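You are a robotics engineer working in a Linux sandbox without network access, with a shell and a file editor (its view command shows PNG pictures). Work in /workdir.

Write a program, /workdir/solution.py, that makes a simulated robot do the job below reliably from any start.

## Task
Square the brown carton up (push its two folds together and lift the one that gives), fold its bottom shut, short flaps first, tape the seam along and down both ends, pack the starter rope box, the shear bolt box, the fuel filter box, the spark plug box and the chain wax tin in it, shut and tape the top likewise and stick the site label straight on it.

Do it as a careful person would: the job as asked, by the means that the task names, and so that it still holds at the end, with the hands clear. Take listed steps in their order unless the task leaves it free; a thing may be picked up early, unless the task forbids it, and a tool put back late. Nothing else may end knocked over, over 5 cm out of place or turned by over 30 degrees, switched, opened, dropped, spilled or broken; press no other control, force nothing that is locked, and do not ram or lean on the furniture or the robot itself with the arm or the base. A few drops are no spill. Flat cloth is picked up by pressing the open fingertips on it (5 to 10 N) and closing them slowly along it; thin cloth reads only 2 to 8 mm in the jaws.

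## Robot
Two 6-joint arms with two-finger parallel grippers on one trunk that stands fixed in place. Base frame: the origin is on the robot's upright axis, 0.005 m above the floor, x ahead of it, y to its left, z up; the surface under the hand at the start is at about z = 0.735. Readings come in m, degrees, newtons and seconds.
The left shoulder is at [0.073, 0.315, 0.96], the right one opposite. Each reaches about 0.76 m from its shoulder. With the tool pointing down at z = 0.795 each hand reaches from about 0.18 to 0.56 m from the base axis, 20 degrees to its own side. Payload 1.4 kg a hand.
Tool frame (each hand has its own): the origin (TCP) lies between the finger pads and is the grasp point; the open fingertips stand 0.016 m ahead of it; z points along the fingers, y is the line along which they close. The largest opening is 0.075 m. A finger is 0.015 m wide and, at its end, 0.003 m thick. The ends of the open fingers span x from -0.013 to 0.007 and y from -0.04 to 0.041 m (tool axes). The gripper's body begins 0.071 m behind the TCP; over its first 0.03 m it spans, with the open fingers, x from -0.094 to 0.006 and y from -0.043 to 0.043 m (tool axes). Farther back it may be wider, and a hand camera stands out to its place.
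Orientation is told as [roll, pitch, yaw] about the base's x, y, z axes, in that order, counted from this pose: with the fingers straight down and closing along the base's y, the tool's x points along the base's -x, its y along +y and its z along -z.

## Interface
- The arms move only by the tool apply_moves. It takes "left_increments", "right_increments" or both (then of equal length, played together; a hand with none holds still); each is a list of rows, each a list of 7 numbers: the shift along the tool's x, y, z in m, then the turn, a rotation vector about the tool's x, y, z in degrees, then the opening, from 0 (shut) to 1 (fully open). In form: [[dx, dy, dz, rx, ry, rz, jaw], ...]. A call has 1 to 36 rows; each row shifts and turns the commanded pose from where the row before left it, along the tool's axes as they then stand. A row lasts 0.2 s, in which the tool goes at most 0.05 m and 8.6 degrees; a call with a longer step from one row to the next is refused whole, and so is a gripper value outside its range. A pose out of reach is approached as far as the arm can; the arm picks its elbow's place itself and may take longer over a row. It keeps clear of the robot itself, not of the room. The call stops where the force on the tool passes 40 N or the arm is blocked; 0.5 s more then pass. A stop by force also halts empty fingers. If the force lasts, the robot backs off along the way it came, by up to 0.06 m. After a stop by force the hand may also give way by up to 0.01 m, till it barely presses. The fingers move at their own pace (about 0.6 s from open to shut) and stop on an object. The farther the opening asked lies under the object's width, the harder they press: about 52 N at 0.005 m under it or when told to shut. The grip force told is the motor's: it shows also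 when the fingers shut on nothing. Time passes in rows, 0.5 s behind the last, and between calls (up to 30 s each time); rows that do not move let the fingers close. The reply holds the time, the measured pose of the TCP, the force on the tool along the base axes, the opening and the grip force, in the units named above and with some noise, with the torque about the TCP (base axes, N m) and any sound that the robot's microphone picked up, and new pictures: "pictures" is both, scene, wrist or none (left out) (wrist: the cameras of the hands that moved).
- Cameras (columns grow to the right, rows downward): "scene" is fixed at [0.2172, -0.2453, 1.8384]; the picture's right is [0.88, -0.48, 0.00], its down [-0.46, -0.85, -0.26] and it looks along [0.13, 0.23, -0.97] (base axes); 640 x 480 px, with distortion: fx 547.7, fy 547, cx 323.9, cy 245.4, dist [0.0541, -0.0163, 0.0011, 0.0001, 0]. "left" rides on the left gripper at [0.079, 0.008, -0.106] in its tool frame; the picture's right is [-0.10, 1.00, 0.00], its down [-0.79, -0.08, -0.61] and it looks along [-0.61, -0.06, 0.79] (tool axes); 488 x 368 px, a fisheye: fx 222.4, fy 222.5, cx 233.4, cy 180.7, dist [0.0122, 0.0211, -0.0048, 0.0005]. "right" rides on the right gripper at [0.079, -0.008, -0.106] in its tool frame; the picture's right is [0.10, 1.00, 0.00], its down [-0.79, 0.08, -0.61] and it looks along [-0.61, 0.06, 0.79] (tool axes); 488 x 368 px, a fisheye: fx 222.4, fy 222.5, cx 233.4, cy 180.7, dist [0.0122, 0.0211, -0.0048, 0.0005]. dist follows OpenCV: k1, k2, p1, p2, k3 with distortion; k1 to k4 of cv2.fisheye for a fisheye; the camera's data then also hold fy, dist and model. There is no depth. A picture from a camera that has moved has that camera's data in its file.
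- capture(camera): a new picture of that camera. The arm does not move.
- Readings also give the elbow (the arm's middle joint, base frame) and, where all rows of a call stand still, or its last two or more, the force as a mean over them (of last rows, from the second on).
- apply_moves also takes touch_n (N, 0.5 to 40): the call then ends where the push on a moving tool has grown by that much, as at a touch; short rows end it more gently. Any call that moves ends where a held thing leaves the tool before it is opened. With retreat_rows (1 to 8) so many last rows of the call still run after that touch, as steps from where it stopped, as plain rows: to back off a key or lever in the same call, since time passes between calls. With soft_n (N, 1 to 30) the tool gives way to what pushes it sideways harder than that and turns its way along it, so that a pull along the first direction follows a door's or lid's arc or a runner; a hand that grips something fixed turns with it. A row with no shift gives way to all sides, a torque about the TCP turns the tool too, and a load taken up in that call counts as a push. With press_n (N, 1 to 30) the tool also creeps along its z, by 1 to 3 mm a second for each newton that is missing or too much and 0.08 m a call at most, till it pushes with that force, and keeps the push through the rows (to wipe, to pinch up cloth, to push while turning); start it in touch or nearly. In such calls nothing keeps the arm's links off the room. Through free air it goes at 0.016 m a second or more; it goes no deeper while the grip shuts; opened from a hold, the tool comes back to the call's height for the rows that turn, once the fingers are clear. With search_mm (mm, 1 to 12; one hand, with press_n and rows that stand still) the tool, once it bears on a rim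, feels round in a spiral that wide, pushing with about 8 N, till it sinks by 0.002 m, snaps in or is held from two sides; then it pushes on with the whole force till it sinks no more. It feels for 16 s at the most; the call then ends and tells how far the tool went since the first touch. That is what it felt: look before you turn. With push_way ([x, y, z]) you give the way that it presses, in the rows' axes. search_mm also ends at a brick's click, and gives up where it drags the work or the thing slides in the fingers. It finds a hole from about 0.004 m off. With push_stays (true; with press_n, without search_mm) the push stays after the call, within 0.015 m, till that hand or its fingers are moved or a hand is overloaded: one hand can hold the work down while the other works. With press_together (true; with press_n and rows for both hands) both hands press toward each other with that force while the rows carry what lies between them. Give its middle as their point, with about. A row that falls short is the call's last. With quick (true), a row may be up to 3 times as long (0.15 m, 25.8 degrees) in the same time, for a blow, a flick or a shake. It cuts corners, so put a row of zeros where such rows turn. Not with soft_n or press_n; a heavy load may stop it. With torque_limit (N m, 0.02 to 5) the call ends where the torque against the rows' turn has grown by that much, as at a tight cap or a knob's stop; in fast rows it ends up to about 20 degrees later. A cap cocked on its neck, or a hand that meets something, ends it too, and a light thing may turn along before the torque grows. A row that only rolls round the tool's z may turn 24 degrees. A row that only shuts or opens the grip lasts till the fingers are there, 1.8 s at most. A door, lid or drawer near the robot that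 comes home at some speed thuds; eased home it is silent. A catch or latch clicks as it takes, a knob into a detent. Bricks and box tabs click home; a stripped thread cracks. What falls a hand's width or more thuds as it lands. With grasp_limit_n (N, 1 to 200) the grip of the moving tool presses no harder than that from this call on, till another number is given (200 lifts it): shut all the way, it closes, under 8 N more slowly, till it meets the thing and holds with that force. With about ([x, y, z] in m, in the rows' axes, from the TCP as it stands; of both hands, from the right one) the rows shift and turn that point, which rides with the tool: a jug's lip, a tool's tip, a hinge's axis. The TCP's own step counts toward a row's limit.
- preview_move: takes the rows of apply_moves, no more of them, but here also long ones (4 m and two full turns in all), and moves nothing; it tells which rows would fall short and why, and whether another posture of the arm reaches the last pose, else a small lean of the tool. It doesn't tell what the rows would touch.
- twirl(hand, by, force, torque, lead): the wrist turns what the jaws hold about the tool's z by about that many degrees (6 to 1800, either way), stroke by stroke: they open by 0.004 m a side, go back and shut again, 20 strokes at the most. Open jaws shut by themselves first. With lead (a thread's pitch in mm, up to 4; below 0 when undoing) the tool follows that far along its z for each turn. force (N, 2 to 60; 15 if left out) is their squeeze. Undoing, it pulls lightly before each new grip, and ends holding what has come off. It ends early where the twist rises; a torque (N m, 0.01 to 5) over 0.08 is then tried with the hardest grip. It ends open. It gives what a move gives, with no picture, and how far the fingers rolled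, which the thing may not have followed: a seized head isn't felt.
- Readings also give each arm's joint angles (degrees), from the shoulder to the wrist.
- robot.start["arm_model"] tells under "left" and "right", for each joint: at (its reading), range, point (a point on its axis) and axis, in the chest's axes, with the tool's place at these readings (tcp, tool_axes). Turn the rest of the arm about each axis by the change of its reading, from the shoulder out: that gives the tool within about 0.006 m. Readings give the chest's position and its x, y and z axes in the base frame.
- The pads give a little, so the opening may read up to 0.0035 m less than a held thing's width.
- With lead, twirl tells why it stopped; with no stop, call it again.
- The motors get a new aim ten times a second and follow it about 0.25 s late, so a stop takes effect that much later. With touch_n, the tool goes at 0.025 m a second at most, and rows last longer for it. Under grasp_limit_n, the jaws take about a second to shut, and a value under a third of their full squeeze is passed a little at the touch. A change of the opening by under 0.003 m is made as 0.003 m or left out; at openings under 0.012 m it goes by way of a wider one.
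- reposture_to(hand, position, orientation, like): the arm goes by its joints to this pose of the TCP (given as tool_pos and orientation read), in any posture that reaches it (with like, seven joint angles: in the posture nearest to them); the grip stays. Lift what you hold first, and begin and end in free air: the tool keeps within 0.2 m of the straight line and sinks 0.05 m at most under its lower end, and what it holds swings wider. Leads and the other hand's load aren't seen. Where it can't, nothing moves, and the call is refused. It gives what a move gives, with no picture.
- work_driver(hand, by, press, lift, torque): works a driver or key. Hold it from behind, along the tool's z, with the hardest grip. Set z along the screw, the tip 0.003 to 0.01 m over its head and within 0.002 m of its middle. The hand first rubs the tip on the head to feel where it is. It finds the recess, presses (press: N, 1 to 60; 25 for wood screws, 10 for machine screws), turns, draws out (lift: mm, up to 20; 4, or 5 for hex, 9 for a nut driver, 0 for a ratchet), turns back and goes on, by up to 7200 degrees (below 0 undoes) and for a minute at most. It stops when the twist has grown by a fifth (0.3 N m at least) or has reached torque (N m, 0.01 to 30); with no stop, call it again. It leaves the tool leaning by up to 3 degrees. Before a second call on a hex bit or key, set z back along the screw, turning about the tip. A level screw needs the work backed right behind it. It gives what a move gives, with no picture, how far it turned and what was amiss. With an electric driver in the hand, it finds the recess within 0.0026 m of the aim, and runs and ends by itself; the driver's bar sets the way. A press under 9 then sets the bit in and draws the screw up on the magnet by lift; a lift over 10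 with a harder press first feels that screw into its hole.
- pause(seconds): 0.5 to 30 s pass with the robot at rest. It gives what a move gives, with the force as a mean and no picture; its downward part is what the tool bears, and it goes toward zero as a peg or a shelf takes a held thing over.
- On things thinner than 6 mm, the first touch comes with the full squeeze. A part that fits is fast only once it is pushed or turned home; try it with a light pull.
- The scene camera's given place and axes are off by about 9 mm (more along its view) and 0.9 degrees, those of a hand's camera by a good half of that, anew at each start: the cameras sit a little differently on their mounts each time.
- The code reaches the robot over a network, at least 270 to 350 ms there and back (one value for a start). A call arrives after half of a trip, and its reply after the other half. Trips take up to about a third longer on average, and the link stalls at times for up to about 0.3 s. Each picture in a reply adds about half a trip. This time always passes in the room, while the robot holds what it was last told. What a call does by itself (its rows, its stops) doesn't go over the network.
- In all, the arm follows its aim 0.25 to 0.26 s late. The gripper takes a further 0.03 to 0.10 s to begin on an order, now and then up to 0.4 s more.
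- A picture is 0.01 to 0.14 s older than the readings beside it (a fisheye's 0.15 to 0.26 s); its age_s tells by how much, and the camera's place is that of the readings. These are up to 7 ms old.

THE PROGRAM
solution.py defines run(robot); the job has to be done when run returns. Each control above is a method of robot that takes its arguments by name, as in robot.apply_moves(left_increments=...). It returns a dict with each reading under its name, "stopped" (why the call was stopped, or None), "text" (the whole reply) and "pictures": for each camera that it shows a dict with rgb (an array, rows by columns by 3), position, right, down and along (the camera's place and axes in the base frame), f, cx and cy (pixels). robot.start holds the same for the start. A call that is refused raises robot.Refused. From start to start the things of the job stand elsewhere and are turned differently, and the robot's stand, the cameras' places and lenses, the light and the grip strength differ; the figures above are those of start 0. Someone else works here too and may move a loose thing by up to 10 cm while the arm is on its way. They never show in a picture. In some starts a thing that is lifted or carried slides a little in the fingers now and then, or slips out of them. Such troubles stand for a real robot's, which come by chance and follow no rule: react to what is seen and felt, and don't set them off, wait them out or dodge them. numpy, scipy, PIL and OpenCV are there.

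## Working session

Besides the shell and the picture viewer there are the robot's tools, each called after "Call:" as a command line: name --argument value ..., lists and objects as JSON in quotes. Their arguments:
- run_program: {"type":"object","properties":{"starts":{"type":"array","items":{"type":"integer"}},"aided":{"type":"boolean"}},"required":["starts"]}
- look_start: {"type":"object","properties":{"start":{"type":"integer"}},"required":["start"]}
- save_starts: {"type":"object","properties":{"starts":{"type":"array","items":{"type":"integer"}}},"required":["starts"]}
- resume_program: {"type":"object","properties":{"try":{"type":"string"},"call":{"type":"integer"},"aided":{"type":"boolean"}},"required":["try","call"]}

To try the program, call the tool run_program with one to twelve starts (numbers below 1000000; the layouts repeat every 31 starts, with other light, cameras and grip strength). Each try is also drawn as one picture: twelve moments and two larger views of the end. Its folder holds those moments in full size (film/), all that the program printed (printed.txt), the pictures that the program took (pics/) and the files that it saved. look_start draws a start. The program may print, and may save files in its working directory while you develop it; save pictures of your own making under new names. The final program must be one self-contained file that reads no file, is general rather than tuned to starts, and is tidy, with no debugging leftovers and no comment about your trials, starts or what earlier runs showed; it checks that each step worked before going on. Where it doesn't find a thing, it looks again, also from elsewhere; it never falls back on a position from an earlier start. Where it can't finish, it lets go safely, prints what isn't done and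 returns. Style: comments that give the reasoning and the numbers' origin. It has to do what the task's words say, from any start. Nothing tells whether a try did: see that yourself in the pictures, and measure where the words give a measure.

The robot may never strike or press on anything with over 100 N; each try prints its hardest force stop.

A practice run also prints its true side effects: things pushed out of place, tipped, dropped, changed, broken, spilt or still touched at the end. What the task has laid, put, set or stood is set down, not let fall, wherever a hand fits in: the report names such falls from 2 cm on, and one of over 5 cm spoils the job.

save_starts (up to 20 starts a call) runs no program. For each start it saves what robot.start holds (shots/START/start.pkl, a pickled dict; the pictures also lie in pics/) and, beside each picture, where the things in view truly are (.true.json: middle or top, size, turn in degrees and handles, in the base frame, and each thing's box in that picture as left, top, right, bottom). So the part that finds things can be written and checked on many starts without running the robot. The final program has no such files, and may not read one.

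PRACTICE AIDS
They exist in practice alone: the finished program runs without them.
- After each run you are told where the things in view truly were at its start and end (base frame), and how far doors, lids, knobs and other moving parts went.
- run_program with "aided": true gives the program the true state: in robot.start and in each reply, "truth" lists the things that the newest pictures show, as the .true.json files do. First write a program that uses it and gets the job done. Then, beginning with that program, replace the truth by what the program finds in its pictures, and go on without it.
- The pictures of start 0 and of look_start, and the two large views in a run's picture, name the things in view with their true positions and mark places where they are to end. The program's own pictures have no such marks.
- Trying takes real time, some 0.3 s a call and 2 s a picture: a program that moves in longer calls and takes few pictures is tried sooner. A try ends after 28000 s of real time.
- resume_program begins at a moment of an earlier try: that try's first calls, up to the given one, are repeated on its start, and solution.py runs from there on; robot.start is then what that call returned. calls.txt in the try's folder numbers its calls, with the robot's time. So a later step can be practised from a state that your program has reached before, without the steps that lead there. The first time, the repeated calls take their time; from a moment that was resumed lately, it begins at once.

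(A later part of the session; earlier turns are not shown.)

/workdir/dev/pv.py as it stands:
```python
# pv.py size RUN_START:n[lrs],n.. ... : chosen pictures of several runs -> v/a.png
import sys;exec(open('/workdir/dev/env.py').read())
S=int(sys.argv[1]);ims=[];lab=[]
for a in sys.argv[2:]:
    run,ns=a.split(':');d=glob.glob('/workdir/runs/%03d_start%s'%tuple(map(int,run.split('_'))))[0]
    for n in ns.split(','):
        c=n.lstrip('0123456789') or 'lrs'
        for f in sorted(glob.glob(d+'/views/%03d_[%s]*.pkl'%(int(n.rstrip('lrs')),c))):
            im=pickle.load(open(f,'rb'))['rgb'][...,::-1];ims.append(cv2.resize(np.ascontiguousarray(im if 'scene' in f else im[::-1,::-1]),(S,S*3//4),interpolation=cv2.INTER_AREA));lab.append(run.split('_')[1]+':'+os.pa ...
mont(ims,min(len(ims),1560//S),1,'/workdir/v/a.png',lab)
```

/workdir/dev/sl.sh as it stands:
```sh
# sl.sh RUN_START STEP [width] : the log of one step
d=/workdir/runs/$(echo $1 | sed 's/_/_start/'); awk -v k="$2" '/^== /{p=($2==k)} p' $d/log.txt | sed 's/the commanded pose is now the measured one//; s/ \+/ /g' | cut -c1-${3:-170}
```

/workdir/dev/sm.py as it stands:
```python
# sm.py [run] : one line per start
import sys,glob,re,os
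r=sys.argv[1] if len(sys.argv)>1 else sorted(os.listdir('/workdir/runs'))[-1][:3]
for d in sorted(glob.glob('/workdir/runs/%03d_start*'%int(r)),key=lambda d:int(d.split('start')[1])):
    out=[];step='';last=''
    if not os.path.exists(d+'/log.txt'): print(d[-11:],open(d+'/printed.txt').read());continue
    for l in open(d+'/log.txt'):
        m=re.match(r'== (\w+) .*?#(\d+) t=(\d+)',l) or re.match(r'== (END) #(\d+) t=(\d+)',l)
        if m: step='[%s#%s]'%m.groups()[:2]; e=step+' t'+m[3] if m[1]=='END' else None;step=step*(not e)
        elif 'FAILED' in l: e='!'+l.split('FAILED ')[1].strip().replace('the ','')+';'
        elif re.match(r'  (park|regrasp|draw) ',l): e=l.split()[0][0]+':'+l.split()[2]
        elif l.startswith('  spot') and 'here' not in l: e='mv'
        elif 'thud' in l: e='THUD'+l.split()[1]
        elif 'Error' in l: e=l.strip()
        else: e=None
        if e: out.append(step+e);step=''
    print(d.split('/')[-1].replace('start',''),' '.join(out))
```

Call:
run_program --starts '[11,13,14,15,16,18,19,21]' --aided true

```text
start 11: the program ran to its end; ended at 965 s after 298 calls; force stops 0; side effects: sp gun is still touched; picture: runs/124_start11/film.png
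truly, at the start (base frame, m): brown carton middle [0.377, 0.217, 0.749], turned -79.0 degrees; starter rope box middle [0.42, 0.606, 0.759], turned 15.0 degrees; brown carton inside top [0.333, 0.209, 0.826], turned -79.0 degrees; shear bolt box middle [0.243, 0.533, 0.762], turned -125.0 degrees; fuel filter box middle [0.424, 0.437, 0.766], turned -138.0 degrees; spark plug box middle [0.307, 0.438, 0.76], turned -81.0 degrees; chain wax tin middle [0.606, -0.359, 0.765], turned 6.0 degrees; site label middle [0.561, 0.429, 0.822], turned -74.0 degrees; brown carton back bottom flap middle [0.318, 0.053, 0.758], turned to 0.0 degrees (shut 90.0, open 0.0); brown carton back wall middle [0.405, 0.07, 0.758], turned to 178.0 degrees (shut 90.0, open 0.0); brown carton front bottom flap middle [0.29, 0.2, 0.749], turned to 0.0 degrees (shut 90.0, open 0.0); brown carton left bottom flap middle [0.287, 0.236, 0.755], turned to 0.0 degrees (shut 90.0, open 0.0); brown carton back top flap middle [0.493, 0.087, 0.758], turned to 0.0 degrees (shut 90.0, open 0.0); brown carton left wall middle [0.37, 0.252, 0.755], turned to 2.0 degrees (shut 90.0, open 0.0); brown carton front top flap middle [0.464, 0.234, 0.749], turned to 0.0 degrees (shut 90.0, open 0.0); brown carton left top flap middle [0.453, 0.268, 0.755], turned to 0.0 degrees (shut 90.0, open 0.0)
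truly, at the end (base frame, m): brown carton middle [0.38, 0.08, 0.799], turned 27.0 degrees; shear bolt box middle [0.429, -0.03, 0.792], turned 26.0 degrees; site label middle [0.561, 0.429, 0.822], turned -74.0 degrees; red tape gun middle [0.494, 0.077, 1.083], turned 19.0 degrees; brown carton front top flap middle [0.394, 0.053, 0.873], turned to 52.3 degrees (shut 90.0, open 0.0); brown carton left top flap middle [0.348, -0.023, 0.845], turned to 91.3 degrees (shut 90.0, open 0.0); brown carton back top flap middle [0.434, -0.031, 0.873], turned to 52.3 degrees (shut 90.0, open 0.0); brown carton left wall middle [0.314, -0.04, 0.799], turned to 91.0 degrees (shut 90.0, open 0.0); brown carton right top flap middle [0.479, 0.045, 0.843], turned to 95.3 degrees (shut 90.0, open 0.0); brown carton back wall middle [0.447, -0.058, 0.799], turned to 89.0 degrees (shut 90.0, open 0.0); brown carton left bottom flap middle [0.348, -0.023, 0.753], turned to 89.8 degrees (shut 90.0, open 0.0); brown carton right wall middle [0.513, 0.062, 0.799], turned to 91.0 degrees (shut 90.0, open 0.0)
truly, parts that move: brown carton back bottom flap turns from 90 (shut) to 0 (open) degrees: 0 at the start, -8.9 to 90.6 on the way, 90.1 at the end; brown carton back wall turns from 90 (shut) to 0 (open) degrees: 178 at the start, 45 to 178 on the way, 89 at the end; brown carton front bottom flap turns from 90 (shut) to 0 (open) degrees: 0 at the start, -1.5 to 90.8 on the way, 90.1 at the end; brown carton left bottom flap turns from 90 (shut) to 0 (open) degrees: 0 at the start, 0 to 160.6 on the way, 89.8 at the end; brown carton back top flap turns from 90 (shut) to 0 (open) degrees: 0 at the start, -1.5 to 90.4 on the way, 52.3 at the end; brown carton left wall turns from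 90 (shut) to 0 (open) degrees: 2 at the start, 2 to 135 on the way, 91 at the end; brown carton front top flap turns from 90 (shut) to 0 (open) degrees: 0 at the start, 0 to 90.5 on the way, 52.3 at the end; brown carton left top flap turns from 90 (shut) to 0 (open) degrees: 0 at the start, -1.5 to 153.5 on the way, 91.3 at the end
Once more, since the fingers missed the flap.
Once more, since a move ended early (out of reach).
Once more, since a move ended early (out of reach).
Once more, since a move ended early (out of reach).
FAIL a move ended early (out of reach)

start 13: the program ran to its end; ended at 836 s after 246 calls; force stops 0; side effects: sp gun is still touched; picture: runs/124_start13/film.png
truly, at the start (base frame, m): brown carton middle [0.48, -0.114, 0.743], turned -84.0 degrees; starter rope box middle [0.614, 0.073, 0.754], turned 46.0 degrees; brown carton inside top [0.436, -0.118, 0.82], turned -84.0 degrees; shear bolt box middle [0.616, 0.177, 0.757], turned -107.0 degrees; fuel filter box middle [0.731, 0.265, 0.761], turned 164.0 degrees; spark plug box middle [0.484, 0.085, 0.755], turned -55.0 degrees; chain wax tin middle [0.34, -0.551, 0.759], turned -76.0 degrees; site label middle [0.742, 0.076, 0.817], turned -78.0 degrees; brown carton back bottom flap middle [0.407, -0.272, 0.752], turned to 0.0 degrees (shut 90.0, open 0.0); red tape gun middle [0.584, -0.518, 0.771], turned -19.0 degrees; brown carton back wall middle [0.495, -0.263, 0.752], turned to 178.0 degrees (shut 90.0, open 0.0)
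truly, at the end (base frame, m): brown carton middle [0.484, -0.092, 0.868], turned -178.0 degrees; starter rope box middle [0.504, 0.25, 0.754], turned 25.0 degrees; brown carton inside top [0.487, -0.169, 0.913], turned -178.0 degrees; shear bolt box middle [0.616, 0.177, 0.757], turned -107.0 degrees; fuel filter box middle [0.731, 0.265, 0.761], turned 164.0 degrees; spark plug box middle [0.484, 0.158, 0.755], turned -18.0 degrees; chain wax tin middle [0.34, -0.551, 0.759], turned -76.0 degrees; site label middle [0.742, 0.076, 0.817], turned -78.0 degrees; red tape gun middle [0.301, -0.16, 1.094], turned 3.0 degrees; brown carton front bottom flap middle [0.485, -0.13, 0.918], turned to 90.4 degrees (shut 90.0, open 0.0); brown carton right bottom flap middle [0.416, -0.17, 0.912], turned to 94.8 degrees (shut 90.0, open 0.0); brown carton right wall middle [0.378, -0.173, 0.868], turned to 92.4 degrees (shut 90.0, open 0.0); brown carton back bottom flap middle [0.494, -0.207, 0.918], turned to 90.4 degrees (shut 90.0, open 0.0); brown carton left bottom flap middle [0.564, -0.168, 0.911], turned to 95.2 degrees (shut 90.0, open 0.0); brown carton front top flap middle [0.484, -0.094, 0.779], turned to 2.0 degrees (shut 90.0, open 0.0); brown carton left wall middle [0.602, -0.165, 0.868], turned to 92.4 degrees (shut 90.0, open 0.0)
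truly, parts that move: brown carton back bottom flap turns from 90 (shut) to 0 (open) degrees: 0 at the start, -5.3 to 90.5 on the way, 90.4 at the end; brown carton back wall turns from 90 (shut) to 0 (open) degrees: 178 at the start, 45 to 178 on the way, 87.6 at the end; brown carton front bottom flap turns from 90 (shut) to 0 (open) degrees: 0 at the start, -1.5 to 90.5 on the way, 90.4 at the end; brown carton back top flap turns from 90 (shut) to 0 (open) degrees: 0 at the start, 0 to 1.5 on the way, 0.5 at the end; brown carton left bottom flap turns from 90 (shut) to 0 (open) degrees: 0 at the start, 0 to 159.4 on the way, 95.2 at the end; brown carton left wall turns from 90 (shut) to 0 (open) degrees: 2 at the start, 2 to 135 on the way, 92.4 at the end; brown carton front top flap turns from 90 (shut) to 0 (open) degrees: 0 at the start, -1.6 to 3.9 on the way, 2 at the end; brown carton left top flap turns from 90 (shut) to 0 (open) degrees: 0 at the start, 0 to 0 on the way, -0 at the end
Once more, since a part of the seam is bare.
Once more, since a part of the seam is bare.
Once more, since a part of the seam is bare.
Once more, since the tape has not run from end to end in one piece.
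Once more, since the tape has not run from end to end in one piece.
FAIL a part of the seam is bare

start 14: the program ran to its end; ended at 711 s after 207 calls; force stops 0; side effects: none; picture: runs/124_start14/film.png
truly, at the start (base frame, m): brown carton middle [0.451, 0.227, 0.748], turned -67.0 degrees; starter rope box middle [0.409, 0.528, 0.758], turned -15.0 degrees; brown carton inside top [0.41, 0.209, 0.825], turned -67.0 degrees; shear bolt box middle [0.283, 0.592, 0.761], turned -103.0 degrees; fuel filter box middle [0.647, 0.272, 0.765], turned -122.0 degrees; spark plug box middle [0.365, 0.397, 0.759], turned 110.0 degrees; chain wax tin middle [0.546, -0.352, 0.764], turned 127.0 degrees; site label middle [0.54, 0.498, 0.821], turned -67.0 degrees; brown carton back bottom flap middle [0.429, 0.054, 0.757], turned to 0.0 degrees (shut 90.0, open 0.0); brown carton front bottom flap middle [0.369, 0.192, 0.748], turned to 0.0 degrees (shut 90.0, open 0.0); brown carton left bottom flap middle [0.359, 0.225, 0.754], turned to 0.0 degrees (shut 90.0, open 0.0); brown carton back wall middle [0.51, 0.089, 0.757], turned to 178.0 degrees (shut 90.0, open 0.0); brown carton left wall middle [0.437, 0.259, 0.754], turned to 2.0 degrees (shut 90.0, open 0.0); brown carton back top flap middle [0.592, 0.125, 0.757], turned to 0.0 degrees (shut 90.0, open 0.0); brown carton front top flap middle [0.532, 0.262, 0.748], turned to 0.0 degrees (shut 90.0, open 0.0); brown carton left top flap middle [0.515, 0.293, 0.754], turned to 0.0 degrees (shut 90.0, open 0.0)
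truly, at the end (base frame, m): brown carton middle [0.384, 0.113, 0.798], turned 77.0 degrees; starter rope box middle [0.5, 0.08, 0.766], turned -103.0 degrees; brown carton inside top [0.459, 0.096, 0.754], turned 77.0 degrees; shear bolt box middle [0.498, 0.079, 0.792], turned 76.0 degrees; fuel filter box middle [0.647, 0.272, 0.765], turned -122.0 degrees; spark plug box middle [0.273, 0.688, 0.759], turned -155.0 degrees; chain wax tin middle [0.546, -0.352, 0.764], turned 127.0 degrees; site label middle [0.54, 0.498, 0.821], turned -67.0 degrees; brown carton front top flap middle [0.384, 0.113, 0.887], turned to 0.4 degrees (shut 90.0, open 0.0); brown carton left top flap middle [0.434, -0.015, 0.883], turned to 1.2 degrees (shut 90.0, open 0.0); brown carton right top flap middle [0.482, 0.202, 0.883], turned to 0.5 degrees (shut 90.0, open 0.0); brown carton left wall middle [0.434, -0.016, 0.798], turned to 92.3 degrees (shut 90.0, open 0.0); brown carton back top flap middle [0.533, 0.073, 0.887], turned to -0.7 degrees (shut 90.0, open 0.0); brown carton right wall middle [0.483, 0.202, 0.798], turned to 92.3 degrees (shut 90.0, open 0.0); brown carton left bottom flap middle [0.444, 0.021, 0.752], turned to 90.0 degrees (shut 90.0, open 0.0); brown carton front bottom flap middle [0.421, 0.104, 0.748], turned to 90.3 degrees (shut 90.0, open 0.0)
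truly, parts that move: brown carton back bottom flap turns from 90 (shut) to 0 (open) degrees: 0 at the start, -5.7 to 90.5 on the way, 90.4 at the end; brown carton front bottom flap turns from 90 (shut) to 0 (open) degrees: 0 at the start, -1.5 to 90.5 on the way, 90.3 at the end; brown carton left bottom flap turns from 90 (shut) to 0 (open) degrees: 0 at the start, 0 to 159.9 on the way, 90 at the end; brown carton back wall turns from 90 (shut) to 0 (open) degrees: 178 at the start, 45 to 178 on the way, 87.7 at the end; brown carton left wall turns from 90 (shut) to 0 (open) degrees: 2 at the start, 2 to 135 on the way, 92.3 at the end; brown carton back top flap turns from 90 (shut) to 0 (open) degrees: 0 at the start, -0.7 to 1.4 on the way, -0.7 at the end; brown carton front top flap turns from 90 (shut) to 0 (open) degrees: 0 at the start, -0.7 to 3.6 on the way, 0.4 at the end; brown carton left top flap turns from 90 (shut) to 0 (open) degrees: 0 at the start, 0 to 1.3 on the way, 1.2 at the end
Once more, since there is no room to handle the fuel filter box.
Once more, since there is no room to handle the fuel filter box.
Once more, since there is no room to handle the fuel filter box.
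Once more, since there is no room to handle the fuel filter box.
Once more, since there is no room to handle the fuel filter box.
FAIL there is no room to handle the fuel filter box

start 15: the program ran to its end; ended at 1354 s after 390 calls; force stops 0; side effects: none; picture: runs/124_start15/film.png
truly, at the start (base frame, m): starter rope box middle [0.311, 0.406, 0.747], turned -1.0 degrees; brown carton inside top [0.399, 0.006, 0.813], turned -90.0 degrees; shear bolt box middle [0.491, 0.366, 0.75], turned -61.0 degrees; fuel filter box middle [0.382, 0.215, 0.754], turned -123.0 degrees; spark plug box middle [0.28, 0.161, 0.748], turned -91.0 degrees; chain wax tin middle [0.332, -0.509, 0.752], turned 132.0 degrees; site label middle [0.55, 0.22, 0.81], turned -90.0 degrees; brown carton back bottom flap middle [0.355, -0.144, 0.746], turned to 0.0 degrees (shut 90.0, open 0.0); brown carton front bottom flap middle [0.355, 0.006, 0.736], turned to 0.0 degrees (shut 90.0, open 0.0); brown carton left bottom flap middle [0.359, 0.041, 0.743], turned to 0.0 degrees (shut 90.0, open 0.0); brown carton left wall middle [0.444, 0.041, 0.743], turned to 2.0 degrees (shut 90.0, open 0.0); brown carton back wall middle [0.443, -0.144, 0.746], turned to 178.0 degrees (shut 90.0, open 0.0); label feeder middle [0.576, 0.22, 0.772], turned -90.0 degrees; brown carton right wall middle [0.443, -0.18, 0.739], turned to 2.0 degrees (shut 90.0, open 0.0); brown carton left top flap middle [0.529, 0.04, 0.743], turned to 0.0 degrees (shut 90.0, open 0.0); brown carton back top flap middle [0.532, -0.145, 0.746], turned to 0.0 degrees (shut 90.0, open 0.0)
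truly, at the end (base frame, m): brown carton middle [0.401, 0.004, 0.787], turned 14.0 degrees; site label middle [0.437, -0.045, 0.84], turned -75.0 degrees; red tape gun middle [0.465, -0.358, 0.764], turned 7.0 degrees
truly, parts that move: brown carton back bottom flap turns from 90 (shut) to 0 (open) degrees: 0 at the start, -7.4 to 90.8 on the way, 90 at the end; brown carton front bottom flap turns from 90 (shut) to 0 (open) degrees: 0 at the start, -1.5 to 90.8 on the way, 90 at the end; brown carton left bottom flap turns from 90 (shut) to 0 (open) degrees: 0 at the start, 0 to 159.3 on the way, 89.7 at the end; brown carton left wall turns from 90 (shut) to 0 (open) degrees: 2 at the start, 2 to 135 on the way, 90 at the end; brown carton back wall turns from 90 (shut) to 0 (open) degrees: 178 at the start, 45 to 178 on the way, 90 at the end; brown carton right wall turns from 90 (shut) to 0 (open) degrees: 2 at the start, 2 to 135 on the way, 90 at the end; brown carton left top flap turns from 90 (shut) to 0 (open) degrees: 0 at the start, -0.6 to 157.1 on the way, 95.1 at the end; brown carton back top flap turns from 90 (shut) to 0 (open) degrees: 0 at the start, -0.7 to 90.6 on the way, 90.4 at the end
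Once more, since the fingers missed the flap.
Once more, since the fingers missed the flap.
Once more, since the fingers missed the flap.
Once more, since the tape has not run from end to end in one piece.
Once more, since the tape has not run from end to end in one piece.

start 16: the program ran to its end; ended at 774 s after 243 calls; force stops 0; side effects: none; picture: runs/124_start16/film.png
truly, at the start (base frame, m): brown carton middle [0.497, 0.008, 0.749], turned -94.0 degrees; starter rope box middle [0.668, 0.324, 0.759], turned 161.0 degrees; brown carton inside top [0.453, 0.011, 0.825], turned -94.0 degrees; shear bolt box middle [0.466, 0.366, 0.762], turned 62.0 degrees; fuel filter box middle [0.513, 0.233, 0.766], turned 7.0 degrees; spark plug box middle [0.43, 0.241, 0.76], turned -104.0 degrees; chain wax tin middle [0.47, -0.524, 0.764], turned 138.0 degrees; site label middle [0.653, 0.2, 0.822], turned -113.0 degrees; brown carton back bottom flap middle [0.399, -0.135, 0.758], turned to 0.0 degrees (shut 90.0, open 0.0); brown carton front bottom flap middle [0.408, 0.014, 0.749], turned to 0.0 degrees (shut 90.0, open 0.0); brown carton left bottom flap middle [0.415, 0.049, 0.755], turned to 0.0 degrees (shut 90.0, open 0.0); brown carton back wall middle [0.487, -0.141, 0.758], turned to 178.0 degrees (shut 90.0, open 0.0); brown carton left wall middle [0.499, 0.043, 0.755], turned to 2.0 degrees (shut 90.0, open 0.0); brown carton back top flap middle [0.576, -0.147, 0.758], turned to 0.0 degrees (shut 90.0, open 0.0); brown carton front top flap middle [0.586, 0.003, 0.749], turned to 0.0 degrees (shut 90.0, open 0.0); red tape gun middle [0.506, -0.357, 0.776], turned 1.0 degrees
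truly, at the end (base frame, m): brown carton middle [0.385, 0.078, 0.799], turned 72.0 degrees; starter rope box middle [0.498, 0.03, 0.765], turned 72.0 degrees; brown carton inside top [0.457, 0.053, 0.755], turned 72.0 degrees; shear bolt box middle [0.498, 0.035, 0.791], turned -113.0 degrees; fuel filter box middle [0.482, 0.461, 0.766], turned -14.0 degrees; spark plug box middle [0.51, 0.327, 0.76], turned 148.0 degrees; chain wax tin middle [0.47, -0.524, 0.764], turned 138.0 degrees; site label middle [0.653, 0.2, 0.822], turned -113.0 degrees; brown carton front top flap middle [0.384, 0.078, 0.888], turned to -0.4 degrees (shut 90.0, open 0.0); brown carton right top flap middle [0.492, 0.156, 0.884], turned to 0.0 degrees (shut 90.0, open 0.0); brown carton left top flap middle [0.421, -0.055, 0.884], turned to 1.2 degrees (shut 90.0, open 0.0); brown carton back top flap middle [0.528, 0.023, 0.888], turned to 1.0 degrees (shut 90.0, open 0.0); brown carton left wall middle [0.421, -0.056, 0.799], turned to 92.4 degrees (shut 90.0, open 0.0); brown carton right wall middle [0.492, 0.156, 0.799], turned to 92.4 degrees (shut 90.0, open 0.0); brown carton back wall middle [0.528, 0.023, 0.799], turned to 87.6 degrees (shut 90.0, open 0.0); brown carton front bottom flap middle [0.421, 0.066, 0.749], turned to 90.3 degrees (shut 90.0, open 0.0)
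truly, parts that move: brown carton back bottom flap turns from 90 (shut) to 0 (open) degrees: 0 at the start, -5.1 to 90.5 on the way, 90.3 at the end; brown carton front bottom flap turns from 90 (shut) to 0 (open) degrees: 0 at the start, -1.5 to 90.5 on the way, 90.3 at the end; brown carton left bottom flap turns from 90 (shut) to 0 (open) degrees: 0 at the start, 0 to 158.7 on the way, 90.1 at the end; brown carton back wall turns from 90 (shut) to 0 (open) degrees: 178 at the start, 45 to 178 on the way, 87.6 at the end; brown carton left wall turns from 90 (shut) to 0 (open) degrees: 2 at the start, 2 to 135 on the way, 92.4 at the end; brown carton back top flap turns from 90 (shut) to 0 (open) degrees: 0 at the start, 0 to 1.2 on the way, 1 at the end; brown carton front top flap turns from 90 (shut) to 0 (open) degrees: 0 at the start, -0.7 to 3.5 on the way, -0.4 at the end; brown carton right bottom flap turns from 90 (shut) to 0 (open) degrees: -0 at the start, -0 to 159.7 on the way, 92.4 at the end
Once more, since a part of the seam is bare.
Once more, since there is no room to take the starter rope box.
Once more, since there is no room to handle the fuel filter box.
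Once more, since there is no room to handle the fuel filter box.
Once more, since there is no room to handle the fuel filter box.
Once more, since there is no room to handle the fuel filter box.
Once more, since there is no room to handle the fuel filter box.
FAIL there is no room to handle the fuel filter box

start 18: the program ran to its end; ended at 1154 s after 336 calls; force stops 0; side effects: none; picture: runs/124_start18/film.png
truly, at the start (base frame, m): starter rope box middle [0.561, 0.432, 0.748], turned -79.0 degrees; brown carton inside top [0.445, -0.016, 0.815], turned -85.0 degrees; shear bolt box middle [0.567, 0.287, 0.751], turned -4.0 degrees; fuel filter box middle [0.536, 0.176, 0.755], turned -33.0 degrees; spark plug box middle [0.43, 0.26, 0.749], turned -112.0 degrees; chain wax tin middle [0.37, -0.476, 0.754], turned -65.0 degrees; site label middle [0.687, 0.193, 0.811], turned -103.0 degrees; brown carton left bottom flap middle [0.402, 0.016, 0.745], turned to 0.0 degrees (shut 90.0, open 0.0); brown carton left wall middle [0.487, 0.023, 0.745], turned to 2.0 degrees (shut 90.0, open 0.0); brown carton front bottom flap middle [0.401, -0.02, 0.738], turned to 0.0 degrees (shut 90.0, open 0.0); red tape gun middle [0.574, -0.351, 0.765], turned -6.0 degrees; brown carton right bottom flap middle [0.421, -0.204, 0.741], turned to -0.0 degrees (shut 90.0, open 0.0); brown carton left top flap middle [0.572, 0.03, 0.745], turned to 0.0 degrees (shut 90.0, open 0.0); brown carton back bottom flap middle [0.414, -0.169, 0.747], turned to 0.0 degrees (shut 90.0, open 0.0); brown carton right wall middle [0.505, -0.197, 0.741], turned to 2.0 degrees (shut 90.0, open 0.0); brown carton front top flap middle [0.578, -0.005, 0.738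], turned to 0.0 degrees (shut 90.0, open 0.0)
truly, at the end (base frame, m): brown carton middle [0.454, 0.002, 0.789], turned 9.0 degrees; site label middle [0.481, -0.043, 0.841], turned -83.0 degrees; red tape gun middle [0.581, -0.359, 0.765], turned -5.0 degrees
truly, parts that move: brown carton left bottom flap turns from 90 (shut) to 0 (open) degrees: 0 at the start, 0 to 161 on the way, 89.7 at the end; brown carton left wall turns from 90 (shut) to 0 (open) degrees: 2 at the start, 2 to 135 on the way, 91 at the end; brown carton front bottom flap turns from 90 (shut) to 0 (open) degrees: 0 at the start, -1.5 to 90.7 on the way, 90 at the end; brown carton right bottom flap turns from 90 (shut) to 0 (open) degrees: -0 at the start, -0 to 161.1 on the way, 89.9 at the end; brown carton left top flap turns from 90 (shut) to 0 (open) degrees: 0 at the start, 0 to 163 on the way, 97.2 at the end; brown carton back bottom flap turns from 90 (shut) to 0 (open) degrees: 0 at the start, -4.6 to 90.6 on the way, 90 at the end; brown carton right wall turns from 90 (shut) to 0 (open) degrees: 2 at the start, 2 to 135 on the way, 91 at the end; brown carton front top flap turns from 90 (shut) to 0 (open) degrees: 0 at the start, -0.9 to 90.6 on the way, 90.5 at the end

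start 19: the program ran to its end; ended at 1300 s after 406 calls; force stops 0; side effects: none; picture: runs/124_start19/film.png
truly, at the start (base frame, m): brown carton middle [0.451, -0.023, 0.749], turned -77.0 degrees; starter rope box middle [0.335, 0.308, 0.759], turned -179.0 degrees; brown carton inside top [0.407, -0.034, 0.825], turned -77.0 degrees; shear bolt box middle [0.319, 0.231, 0.762], turned -178.0 degrees; fuel filter box middle [0.379, 0.147, 0.766], turned 32.0 degrees; spark plug box middle [0.408, 0.471, 0.76], turned -130.0 degrees; chain wax tin middle [0.397, -0.584, 0.764], turned -109.0 degrees; site label middle [0.523, 0.267, 0.822], turned -91.0 degrees; brown carton front bottom flap middle [0.364, -0.044, 0.749], turned to 0.0 degrees (shut 90.0, open 0.0); brown carton back bottom flap middle [0.399, -0.19, 0.758], turned to 0.0 degrees (shut 90.0, open 0.0); brown carton left bottom flap middle [0.36, -0.009, 0.755], turned to 0.0 degrees (shut 90.0, open 0.0); brown carton back wall middle [0.485, -0.169, 0.758], turned to 178.0 degrees (shut 90.0, open 0.0); brown carton left wall middle [0.443, 0.011, 0.755], turned to 2.0 degrees (shut 90.0, open 0.0); label feeder middle [0.549, 0.266, 0.784], turned -91.0 degrees; brown carton left top flap middle [0.525, 0.03, 0.755], turned to 0.0 degrees (shut 90.0, open 0.0); brown carton front top flap middle [0.537, -0.003, 0.749], turned to 0.0 degrees (shut 90.0, open 0.0)
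truly, at the end (base frame, m): brown carton middle [0.437, -0.026, 0.799], turned -2.0 degrees; site label middle [0.473, 0.253, 0.811], turned -99.0 degrees; brown carton left top flap middle [0.358, -0.101, 0.841], turned to 98.3 degrees (shut 90.0, open 0.0); brown carton back top flap middle [0.428, -0.141, 0.85], turned to 90.5 degrees (shut 90.0, open 0.0); brown carton left wall middle [0.32, -0.099, 0.799], turned to 91.8 degrees (shut 90.0, open 0.0); brown carton front top flap middle [0.435, -0.064, 0.85], turned to 90.6 degrees (shut 90.0, open 0.0); brown carton back wall middle [0.427, -0.179, 0.799], turned to 88.2 degrees (shut 90.0, open 0.0); brown carton right top flap middle [0.506, -0.103, 0.841], turned to 97.9 degrees (shut 90.0, open 0.0); brown carton right wall middle [0.544, -0.106, 0.799], turned to 91.8 degrees (shut 90.0, open 0.0); red tape gun middle [0.464, -0.377, 0.776], turned -6.0 degrees; label feeder middle [0.549, 0.266, 0.784], turned -91.0 degrees
truly, parts that move: brown carton front bottom flap turns from 90 (shut) to 0 (open) degrees: 0 at the start, -1.5 to 90.5 on the way, 90 at the end; brown carton back bottom flap turns from 90 (shut) to 0 (open) degrees: 0 at the start, -7.6 to 90.6 on the way, 90 at the end; brown carton left bottom flap turns from 90 (shut) to 0 (open) degrees: 0 at the start, 0 to 163.1 on the way, 89.7 at the end; brown carton back wall turns from 90 (shut) to 0 (open) degrees: 178 at the start, 45 to 178 on the way, 88.2 at the end; brown carton left wall turns from 90 (shut) to 0 (open) degrees: 2 at the start, 2 to 135 on the way, 91.8 at the end; brown carton left top flap turns from 90 (shut) to 0 (open) degrees: 0 at the start, -1.5 to 164.8 on the way, 98.3 at the end; brown carton front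 top flap turns from 90 (shut) to 0 (open) degrees: 0 at the start, 0 to 90.6 on the way, 90.6 at the end; brown carton back top flap turns from 90 (shut) to 0 (open) degrees: 0 at the start, -0.8 to 90.6 on the way, 90.5 at the end
Once more, since a move ended early (stopped in row 5 (left hand): the held thing left the tool; the commanded pose is now the measured one).
Once more, since the grasp missed the chain wax tin.
Once more, since the chain wax tin is not where the hands expect it.
Once more, since a move ended early (stopped in row 1 (left hand): the held thing left the tool; the commanded pose is now the measured one).
Once more, since the label is not where the hands expect it.
Once more, since the label is still on the feeder.
Once more, since the label is not where the hands expect it.
Once more, since the label is not where the hands expect it.
FAIL the label is not where the hands expect it

start 21: the program ran to its end; ended at 1107 s after 318 calls; force stops 0; side effects: none; picture: runs/124_start21/film.png
truly, at the start (base frame, m): brown carton middle [0.414, 0.099, 0.737], turned -87.0 degrees; starter rope box middle [0.269, 0.406, 0.747], turned 83.0 degrees; brown carton inside top [0.369, 0.097, 0.813], turned -87.0 degrees; shear bolt box middle [0.507, 0.437, 0.75], turned -169.0 degrees; fuel filter box middle [0.357, 0.497, 0.754], turned -39.0 degrees; spark plug box middle [0.328, 0.258, 0.748], turned 148.0 degrees; chain wax tin middle [0.352, -0.437, 0.752], turned 63.0 degrees; site label middle [0.508, 0.319, 0.81], turned -87.0 degrees; red tape gun middle [0.456, -0.268, 0.764], turned 9.0 degrees; label feeder middle [0.534, 0.32, 0.772], turned -87.0 degrees; brown carton left bottom flap middle [0.327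, 0.13, 0.743], turned to 0.0 degrees (shut 90.0, open 0.0); brown carton left wall middle [0.412, 0.134, 0.743], turned to 2.0 degrees (shut 90.0, open 0.0); brown carton right bottom flap middle [0.339, -0.09, 0.739], turned to -0.0 degrees (shut 90.0, open 0.0); brown carton front bottom flap middle [0.325, 0.094, 0.737], turned to 0.0 degrees (shut 90.0, open 0.0); brown carton right wall middle [0.423, -0.086, 0.739], turned to 2.0 degrees (shut 90.0, open 0.0); brown carton left top flap middle [0.497, 0.138, 0.743], turned to 0.0 degrees (shut 90.0, open 0.0)
truly, at the end (base frame, m): brown carton middle [0.434, 0.022, 0.787], turned 14.0 degrees; site label middle [0.467, -0.017, 0.84], turned -76.0 degrees; label feeder middle [0.534, 0.32, 0.772], turned -87.0 degrees
truly, parts that move: brown carton left bottom flap turns from 90 (shut) to 0 (open) degrees: 0 at the start, 0 to 158.6 on the way, 89.7 at the end; brown carton left wall turns from 90 (shut) to 0 (open) degrees: 2 at the start, 2 to 135 on the way, 90.4 at the end; brown carton right bottom flap turns from 90 (shut) to 0 (open) degrees: -0 at the start, -0 to 160.7 on the way, 89.7 at the end; brown carton front bottom flap turns from 90 (shut) to 0 (open) degrees: 0 at the start, -1.5 to 90.7 on the way, 90 at the end; brown carton right wall turns from 90 (shut) to 0 (open) degrees: 2 at the start, 2 to 135 on the way, 90.4 at the end; brown carton left top flap turns from 90 (shut) to 0 (open) degrees: 0 at the start, -1.5 to 159 on the way, 94.7 at the end; brown carton front top flap turns from 90 (shut) to 0 (open) degrees: 0 at the start, -0.3 to 90.6 on the way, 90.6 at the end; brown carton back bottom flap turns from 90 (shut) to 0 (open) degrees: 0 at the start, -7.6 to 90.7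 on the way, 90 at the end
Once more, since the grasp missed the spark plug box.
Once more, since the spark plug box is not where the hands expect it.
```

```bash
cd /workdir; python3 dev/sm.py 124 | cut -c1-250; sh dev/sl.sh 124_19 17 190 | head -24
```

```text
124_11 [1#18]p:filter p:plug [4#77]mv !#83 fingers missed flap; mv [8#149]mv [12#204]r:wax [14#247]mv [15#268]!#276 a move ended early (out of reach); !#281 reposture_to was refused: it found no way there; nothing moved; !#281 a move ended early (out
124_13 [3#37]mv p:rope p:plug [4#83]mv [5#104]!#130 a part of seam is bare; !#153 a part of seam is bare; !#175 a part of seam is bare; !#198 tape has not run from end to end in one piece; !#220 tape has not run from end to end in one piece; !#243 a 
124_14 [1#18]p:plug p:gun [3#55]mv [4#83]mv p:gun [8#156]mv [10#187]mv r:filter !#194 there is no room to handle fuel filter box; r:filter !#196 there is no room to handle fuel filter box; r:filter !#198 there is no room to handle fuel filter box; r:
124_15 [1#18]p:filter p:plug [4#85]mv [7#136]!#148 fingers missed flap; !#156 fingers missed flap; !#164 fingers missed flap; [8#174]mv [14#262]mv [15#286]!#312 tape has not run from end to end in one piece; !#335 tape has not run from end to end in 
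124_16 [1#18]p:filter p:gun [4#76]mv [5#97]!#122 a part of seam is bare; [8#162]mv r:rope !#178 there is no room to take starter rope box; r:rope [10#213]mv p:plug r:filter !#230 there is no room to handle fuel filter box; r:filter !#232 there is no 
124_18 [1#18]p:gun [4#70]mv [8#135]mv [9#155]r:bolt [10#176]mv p:filter [12#216]mv [14#257]mv [END#336] t1154
124_19 [1#18]p:filter p:gun [4#76]mv [8#141]mv [10#172]!#178 a move ended early (stopped in row 5 (left hand): held thing left tool; commanded pose is now measured one); [12#206]!#211 grasp missed chain wax tin; !#215 chain wax tin is not where hands
124_21 [1#18]p:plug !#23 grasp missed spark plug box; !#27 spark plug box is not where hands expect it; [4#83]mv [8#148]mv [14#239]mv [END#318] t1107
== 17 lay the label on #300 t=1036 cpu=92
 spot [ 0.435 -0.095] 7 0.015 here
 fit #302 label [0.515 0.267] [-1] m0.85 189 d[-1 1 0] 
 !! #304 {'stopped': 'stopped in row 1 (left hand): the held thing left the tool; '} |l e[ 8 3 10] 2d F[-1 1 1] g0 |r e[-2 -2 -1] 1d F[0 0 0] g41
 FAILED #305 a move ended early (stopped in row 1 (left hand): the held thing left the tool; )
 spot [ 0.435 -0.095] 7 0.015 here
 fit #309 label NO [0.507 0.248] [4] m0.43 190 d[ -8 -19 5] 
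 fit #309 label NO [0.507 0.248] [4] m0.43 190 d[ -8 -19 5] 
 fit #309 label [0.46 0.241] [30] m0.80 150 d[-55 -26 31] 
 FAILED #309 the label is not where the hands expect it
 spot [ 0.435 -0.095] 7 0.007417 here
 fit #313 label NO [0.46 0.242] [32] m0.16 190 d[0 1 3] 
 fit #313 label NO [0.46 0.242] [32] m0.16 190 d[0 1 3] 
 fit #313 label [0.463 0.251] [-7] m0.59 170 d[ 4 10 -36] 
 fit #315 label [0.465 0.255] [-14] m0.64 178 d[ 1 4 -7] 
 fit #317 label [0.463 0.257] [-16] m0.59 187 d[-2 2 -2] 
 FAILED #321 the label is still on the feeder
 spot [ 0.42 -0.1 ] -6 0.015 
 fit #325 carton [ 0.43 -0.096] [-172 90 90 90 90 90] m0.63 700 d[-5 -1 0] bbf=90 btf=90 fbf=90 ftf=90 lbf=89 ltf=98 lw=91 brown=[0.435, -0.018] 8
 fit #327 carton [ 0.421 -0.102] [178 89 90 90 90 90] m0.77 771 d[ 1 -2 4] bbf=90 btf=90 fbf=90 ftf=90 lbf=89 ltf=98 lw=91 brown=[0.437, -0.026] -2
 spot [ 0.421 -0.102] -1 0.01166 here
 fit #329 label NO [0.462 0.256] [-14] m0.27 86 d[ 0 -1 2] 
 fit #329 label NO [0.462 0.256] [-14] m0.27 86 d[ 0 -1 2] 
 fit #329 label NO [0.435 0.261] [-11] m0.54 84 d[-28 4 5] 
```

```bash
cd /workdir && python3 dev/pv.py 390 124_19:302l,307,309l,313l,317l,321l,329l; grep "^30[2-6]" runs/124_start19/calls.txt; grep -h "label grip\|  label (" runs/124_*/log.txt | sed 's/np.float64//g; s/ \+/ /g' | cut -c1-150
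```

```text
302 1045.8 s apply_moves
303 1048.4 s apply_moves
304 1051.5 s apply_moves
305 1052.6 s reposture_to
306 1054.6 s apply_moves
 label grip [8] 0.01467
 label (array([ 0.006, -0.01 , -0.007, 0.998]), (1.0), (414.0273741172015)) -75 f=95 brown=[0.401, 0.004] 14
 label (array([-0.001, 0.001, -0.007, 0.204]), (0.9843193766225131), (406.605659226041)) -75 f=95 brown=[0.401, 0.004] 14
 label grip [2] 0.015
 label (array([ 0.004, -0.002, -0.005, -1.61 ]), (1.0), (418.5460141657738)) -83 lw=91 brown=[0.454, 0.002] 9
 label (array([-0.002, 0.001, -0.006, 0.829]), (1.0), (415.88701236898737)) -83 lw=91 brown=[0.454, 0.002] 9
 label grip [2] 0.015
 label (array([ 0.004, 0. , -0.007, 0.451]), (1.0), (422.11950271761276)) -76 w=90 brown=[0.434, 0.022] 14
 label (array([ 0. , 0. , -0.008, 0.13 ]), (1.0), (410.59266783206095)) -76 w=90 brown=[0.434, 0.022] 14
```

View /workdir/v/a.png

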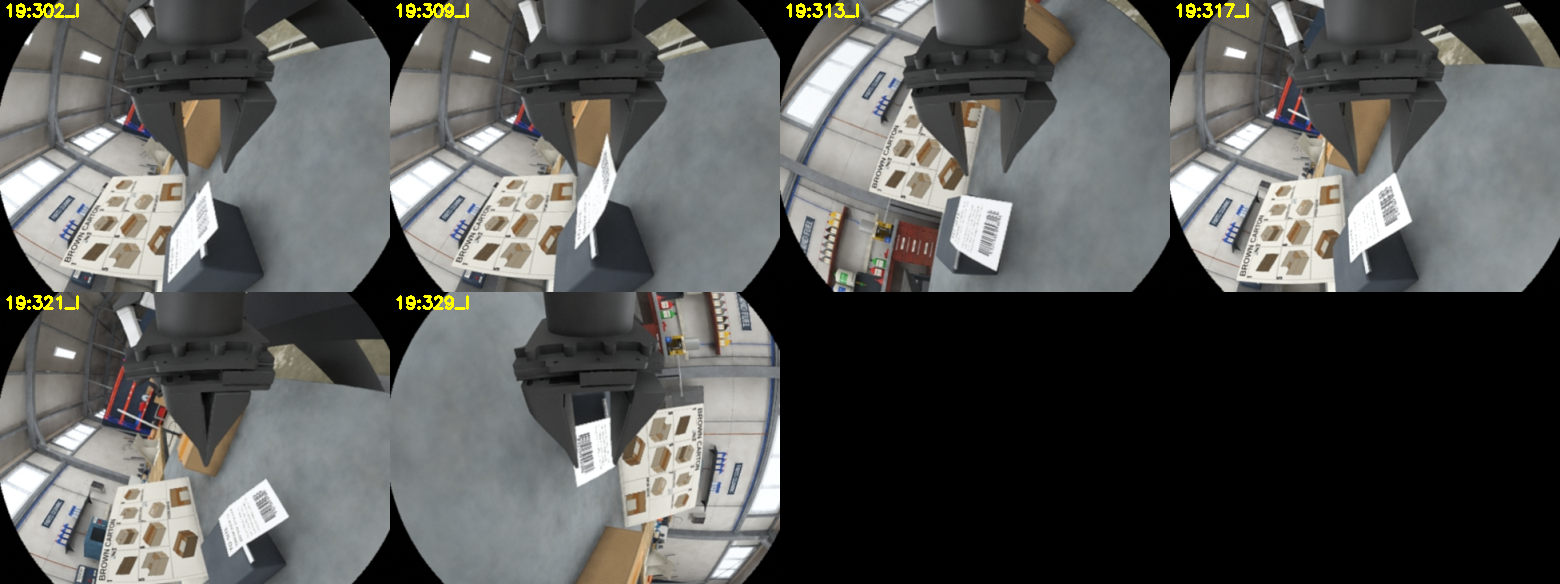

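```bash
cd /workdir && sh dev/sl.sh 124_11 15 330 | head -9; echo; sh dev/sl.sh 124_13 5 100 | grep -v "^ fit\|gauge" | awk '/seam|FAILED|shut/{print;next}{printf "%s%s%s ", substr($1,1,5),$2,($3=="True"?"S":"")}'; echo;  sh dev/sl.sh 124_15 15 100 | grep -v "^ fit\|gauge" | awk '/seam|FAILED|shut/{print;next}{printf "%s%s%s ", substr($1,1,5),$2,($3=="True"?"S":"")}'; sh dev/sl.sh 124_16 5 100 | grep -v "^ fit\|gauge" | awk '/seam|FAILED|shut/{print;next}{printf "%s%s%s ", substr($1,1,5),$2,($3=="True"?"S":"")}'
```

```text
== 15 tape the top #268 t=910 cpu=70
 fit #270 tape gun [ 0.54 -0.158] [5] m0.81 575 d[-4 -1 0] 
 take tape gun |r e[-3 1 -1] 0d F[-1 0 1] g21
 !! #275 {'right hand out of reach, approached as far as the arm can': 'row 23 (row 23: the arm would meet the other arm; short by 0.029 m and 6.0 degrees)'} |l e[-1 1 0] 0d F[-1 2 -1] g75 |r e[ 1 215 252] 96d F[ 2 0 -5] g21
 !! #276 {'stopped': 'stopped (left hand): the arm was blocked (forearm on the other arm); '} |l e[ 0 1 -1] 0d F[ 0 0 -1] g75 |r e[ -3 210 228] 97d F[ 1 1 -3] g21
 FAILED #276 a move ended early (out of reach)
 !! #280 {'right hand out of reach, approached as far as the arm can': 'row 3 (row 3: the arm would meet the other arm; short by 0.023 m and 4.0 degrees)'} |l e[-4 5 -1] 1d F[0 0 2] g75 |r e[-15 14 5] 3d F[ 3 1 -3] g21
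 FAILED #281 reposture_to was refused: it found no way there; nothing moved
 FAILED #281 a move ended early (out of reach)

==5 taketape  shut (18, 48, 14) |l e[-2 -3 2] 1d F[ 0 1 21] g34 bbf=90 fbf=90 lbf=95 rbf=94 brown=[0.475, -0.086]
start1 far_w1 onto_1 first1 along4 to_ed1 round0 near_1 near_1 cut0S away0  seam [-21 -18 -17 -25 -28 -26 -19 5 67 83 75]
 FAILED #130 a part of the seam is bare
 shut (15, 48, 11) |l e[-10 2 -4] 2d F[-1 2 22] g35 bbf=90 fbf=90 lbf=95 rbf=94 brown=[0.477, -0.089
start1 far_w1 onto_1 first1 along4 to_ed1 round0 near_1 near_1 cut0S away0  seam [-23 -16 -18 -25 -24 -24 -21 0 64 76 73]
 FAILED #153 a part of the seam is bare
 shut (15, 48, 11) |l e[-12 2 -3] 3d F[-2 2 21] g34 bbf=90 fbf=90 lbf=95 rbf=94 brown=[0.479, -0.092
start1 far_w1 onto_1 first1 along4 to_ed0 round1 near_1 cut0S away0  seam [-10 -19 -19 -19 -16 -9 -4 3 59 74 78]
 FAILED #175 a part of the seam is bare
 shut (18, 48, 14) |l e[-13 3 -4] 3d F[-2 1 23] g35 bbf=90 fbf=90 lbf=95 rbf=94 brown=[0.48, -0.093]
start0 far_w0 onto_0 first1 along4 to_ed1 round0 near_1 near_1 cut0S away0  FAILED #198 the tape has not run from end to end in one piece
 shut (18, 48, 14) |l e[-13 1 0] 2d F[-1 0 24] g35 bbf=90 fbf=90 lbf=95 rbf=94 brown=[0.485, -0.096]
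start0 far_w0 onto_0 first1 along4 to_ed0 round1S near_1 cut0S away0  FAILED #220 the tape has not run from end to end in one piece
 shut (18, 48, 14) |l e[-6 1 1] 1d F[-1 1 22] g42 bbf=90 fbf=90 lbf=95 rbf=94 brown=[0.484, -0.097] 
start1 far_w1 onto_0 first1 along5 to_ed0 round0 near_1 near_1 cut0S away0  seam [-17 -14 -18 -22 -20 -18 -13 0 57 78 70]
 FAILED #243 a part of the seam is bare
tape_seam:2323 <- persist:1463 <- run:2672
>fail 
==15 taketape  shut (12, 43, 8) |l e[-4 0 -4] 1d F[ 1 -1 20] g34 btf=90 fbf=90 ftf=90 lbf=89 ltf=93 lw=90 rtf=93 b
start1 far_w1 onto_1 first1 along4 to_ed1 round0 near_1 near_2S cut0S away0  FAILED #312 the tape has not run from end to end in one piece
 shut (12, 43, 8) |l e[-17 11 -5] 5d F[-2 2 24] g34 btf=90 fbf=90 ftf=90 lbf=89 ltf=94 lw=90 rtf=94 
start1 far_w1 onto_1 first1 along4 to_ed0 round0 near_1 near_2S cut0S away0  FAILED #335 the tape has not run from end to end in one piece
 shut (12, 43, 8) |l e[-17 11 -5] 5d F[ 0 0 25] g34 btf=90 fbf=90 ftf=90 lbf=89 ltf=95 lw=90 rtf=95 
start1 far_w1 onto_1 first1 along4 to_ed0 round1 near_1 cut0S away0  seam [ 5 45 60 68 77 81 81 83 85 86 88]
==5 taketape  shut (15, 48, 11) |l e[-4 -6 2] 2d F[ 2 -1 22] g35 bbf=90 fbf=90 lbf=94 rbf=95 brown=[0.451, -0.048
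start1 far_w1 onto_1 first1 along5 to_ed0 round0 near_1 near_1 cut0S away0  seam [-16 -20 -22 -21 -18 -2 43 72 82 77 64]
 FAILED #122 a part of the seam is bare
 shut (15, 48, 11) |l e[-13 0 -3] 3d F[-2 1 23] g35 bbf=90 fbf=90 lbf=94 rbf=95 brown=[0.458, -0.053
start1 far_w1 onto_1 first1 along4 to_ed0 round1 near_1 cut0S away0  seam [-18 -17 -23 -22 -17 -6 33 71 81 81 73]
```

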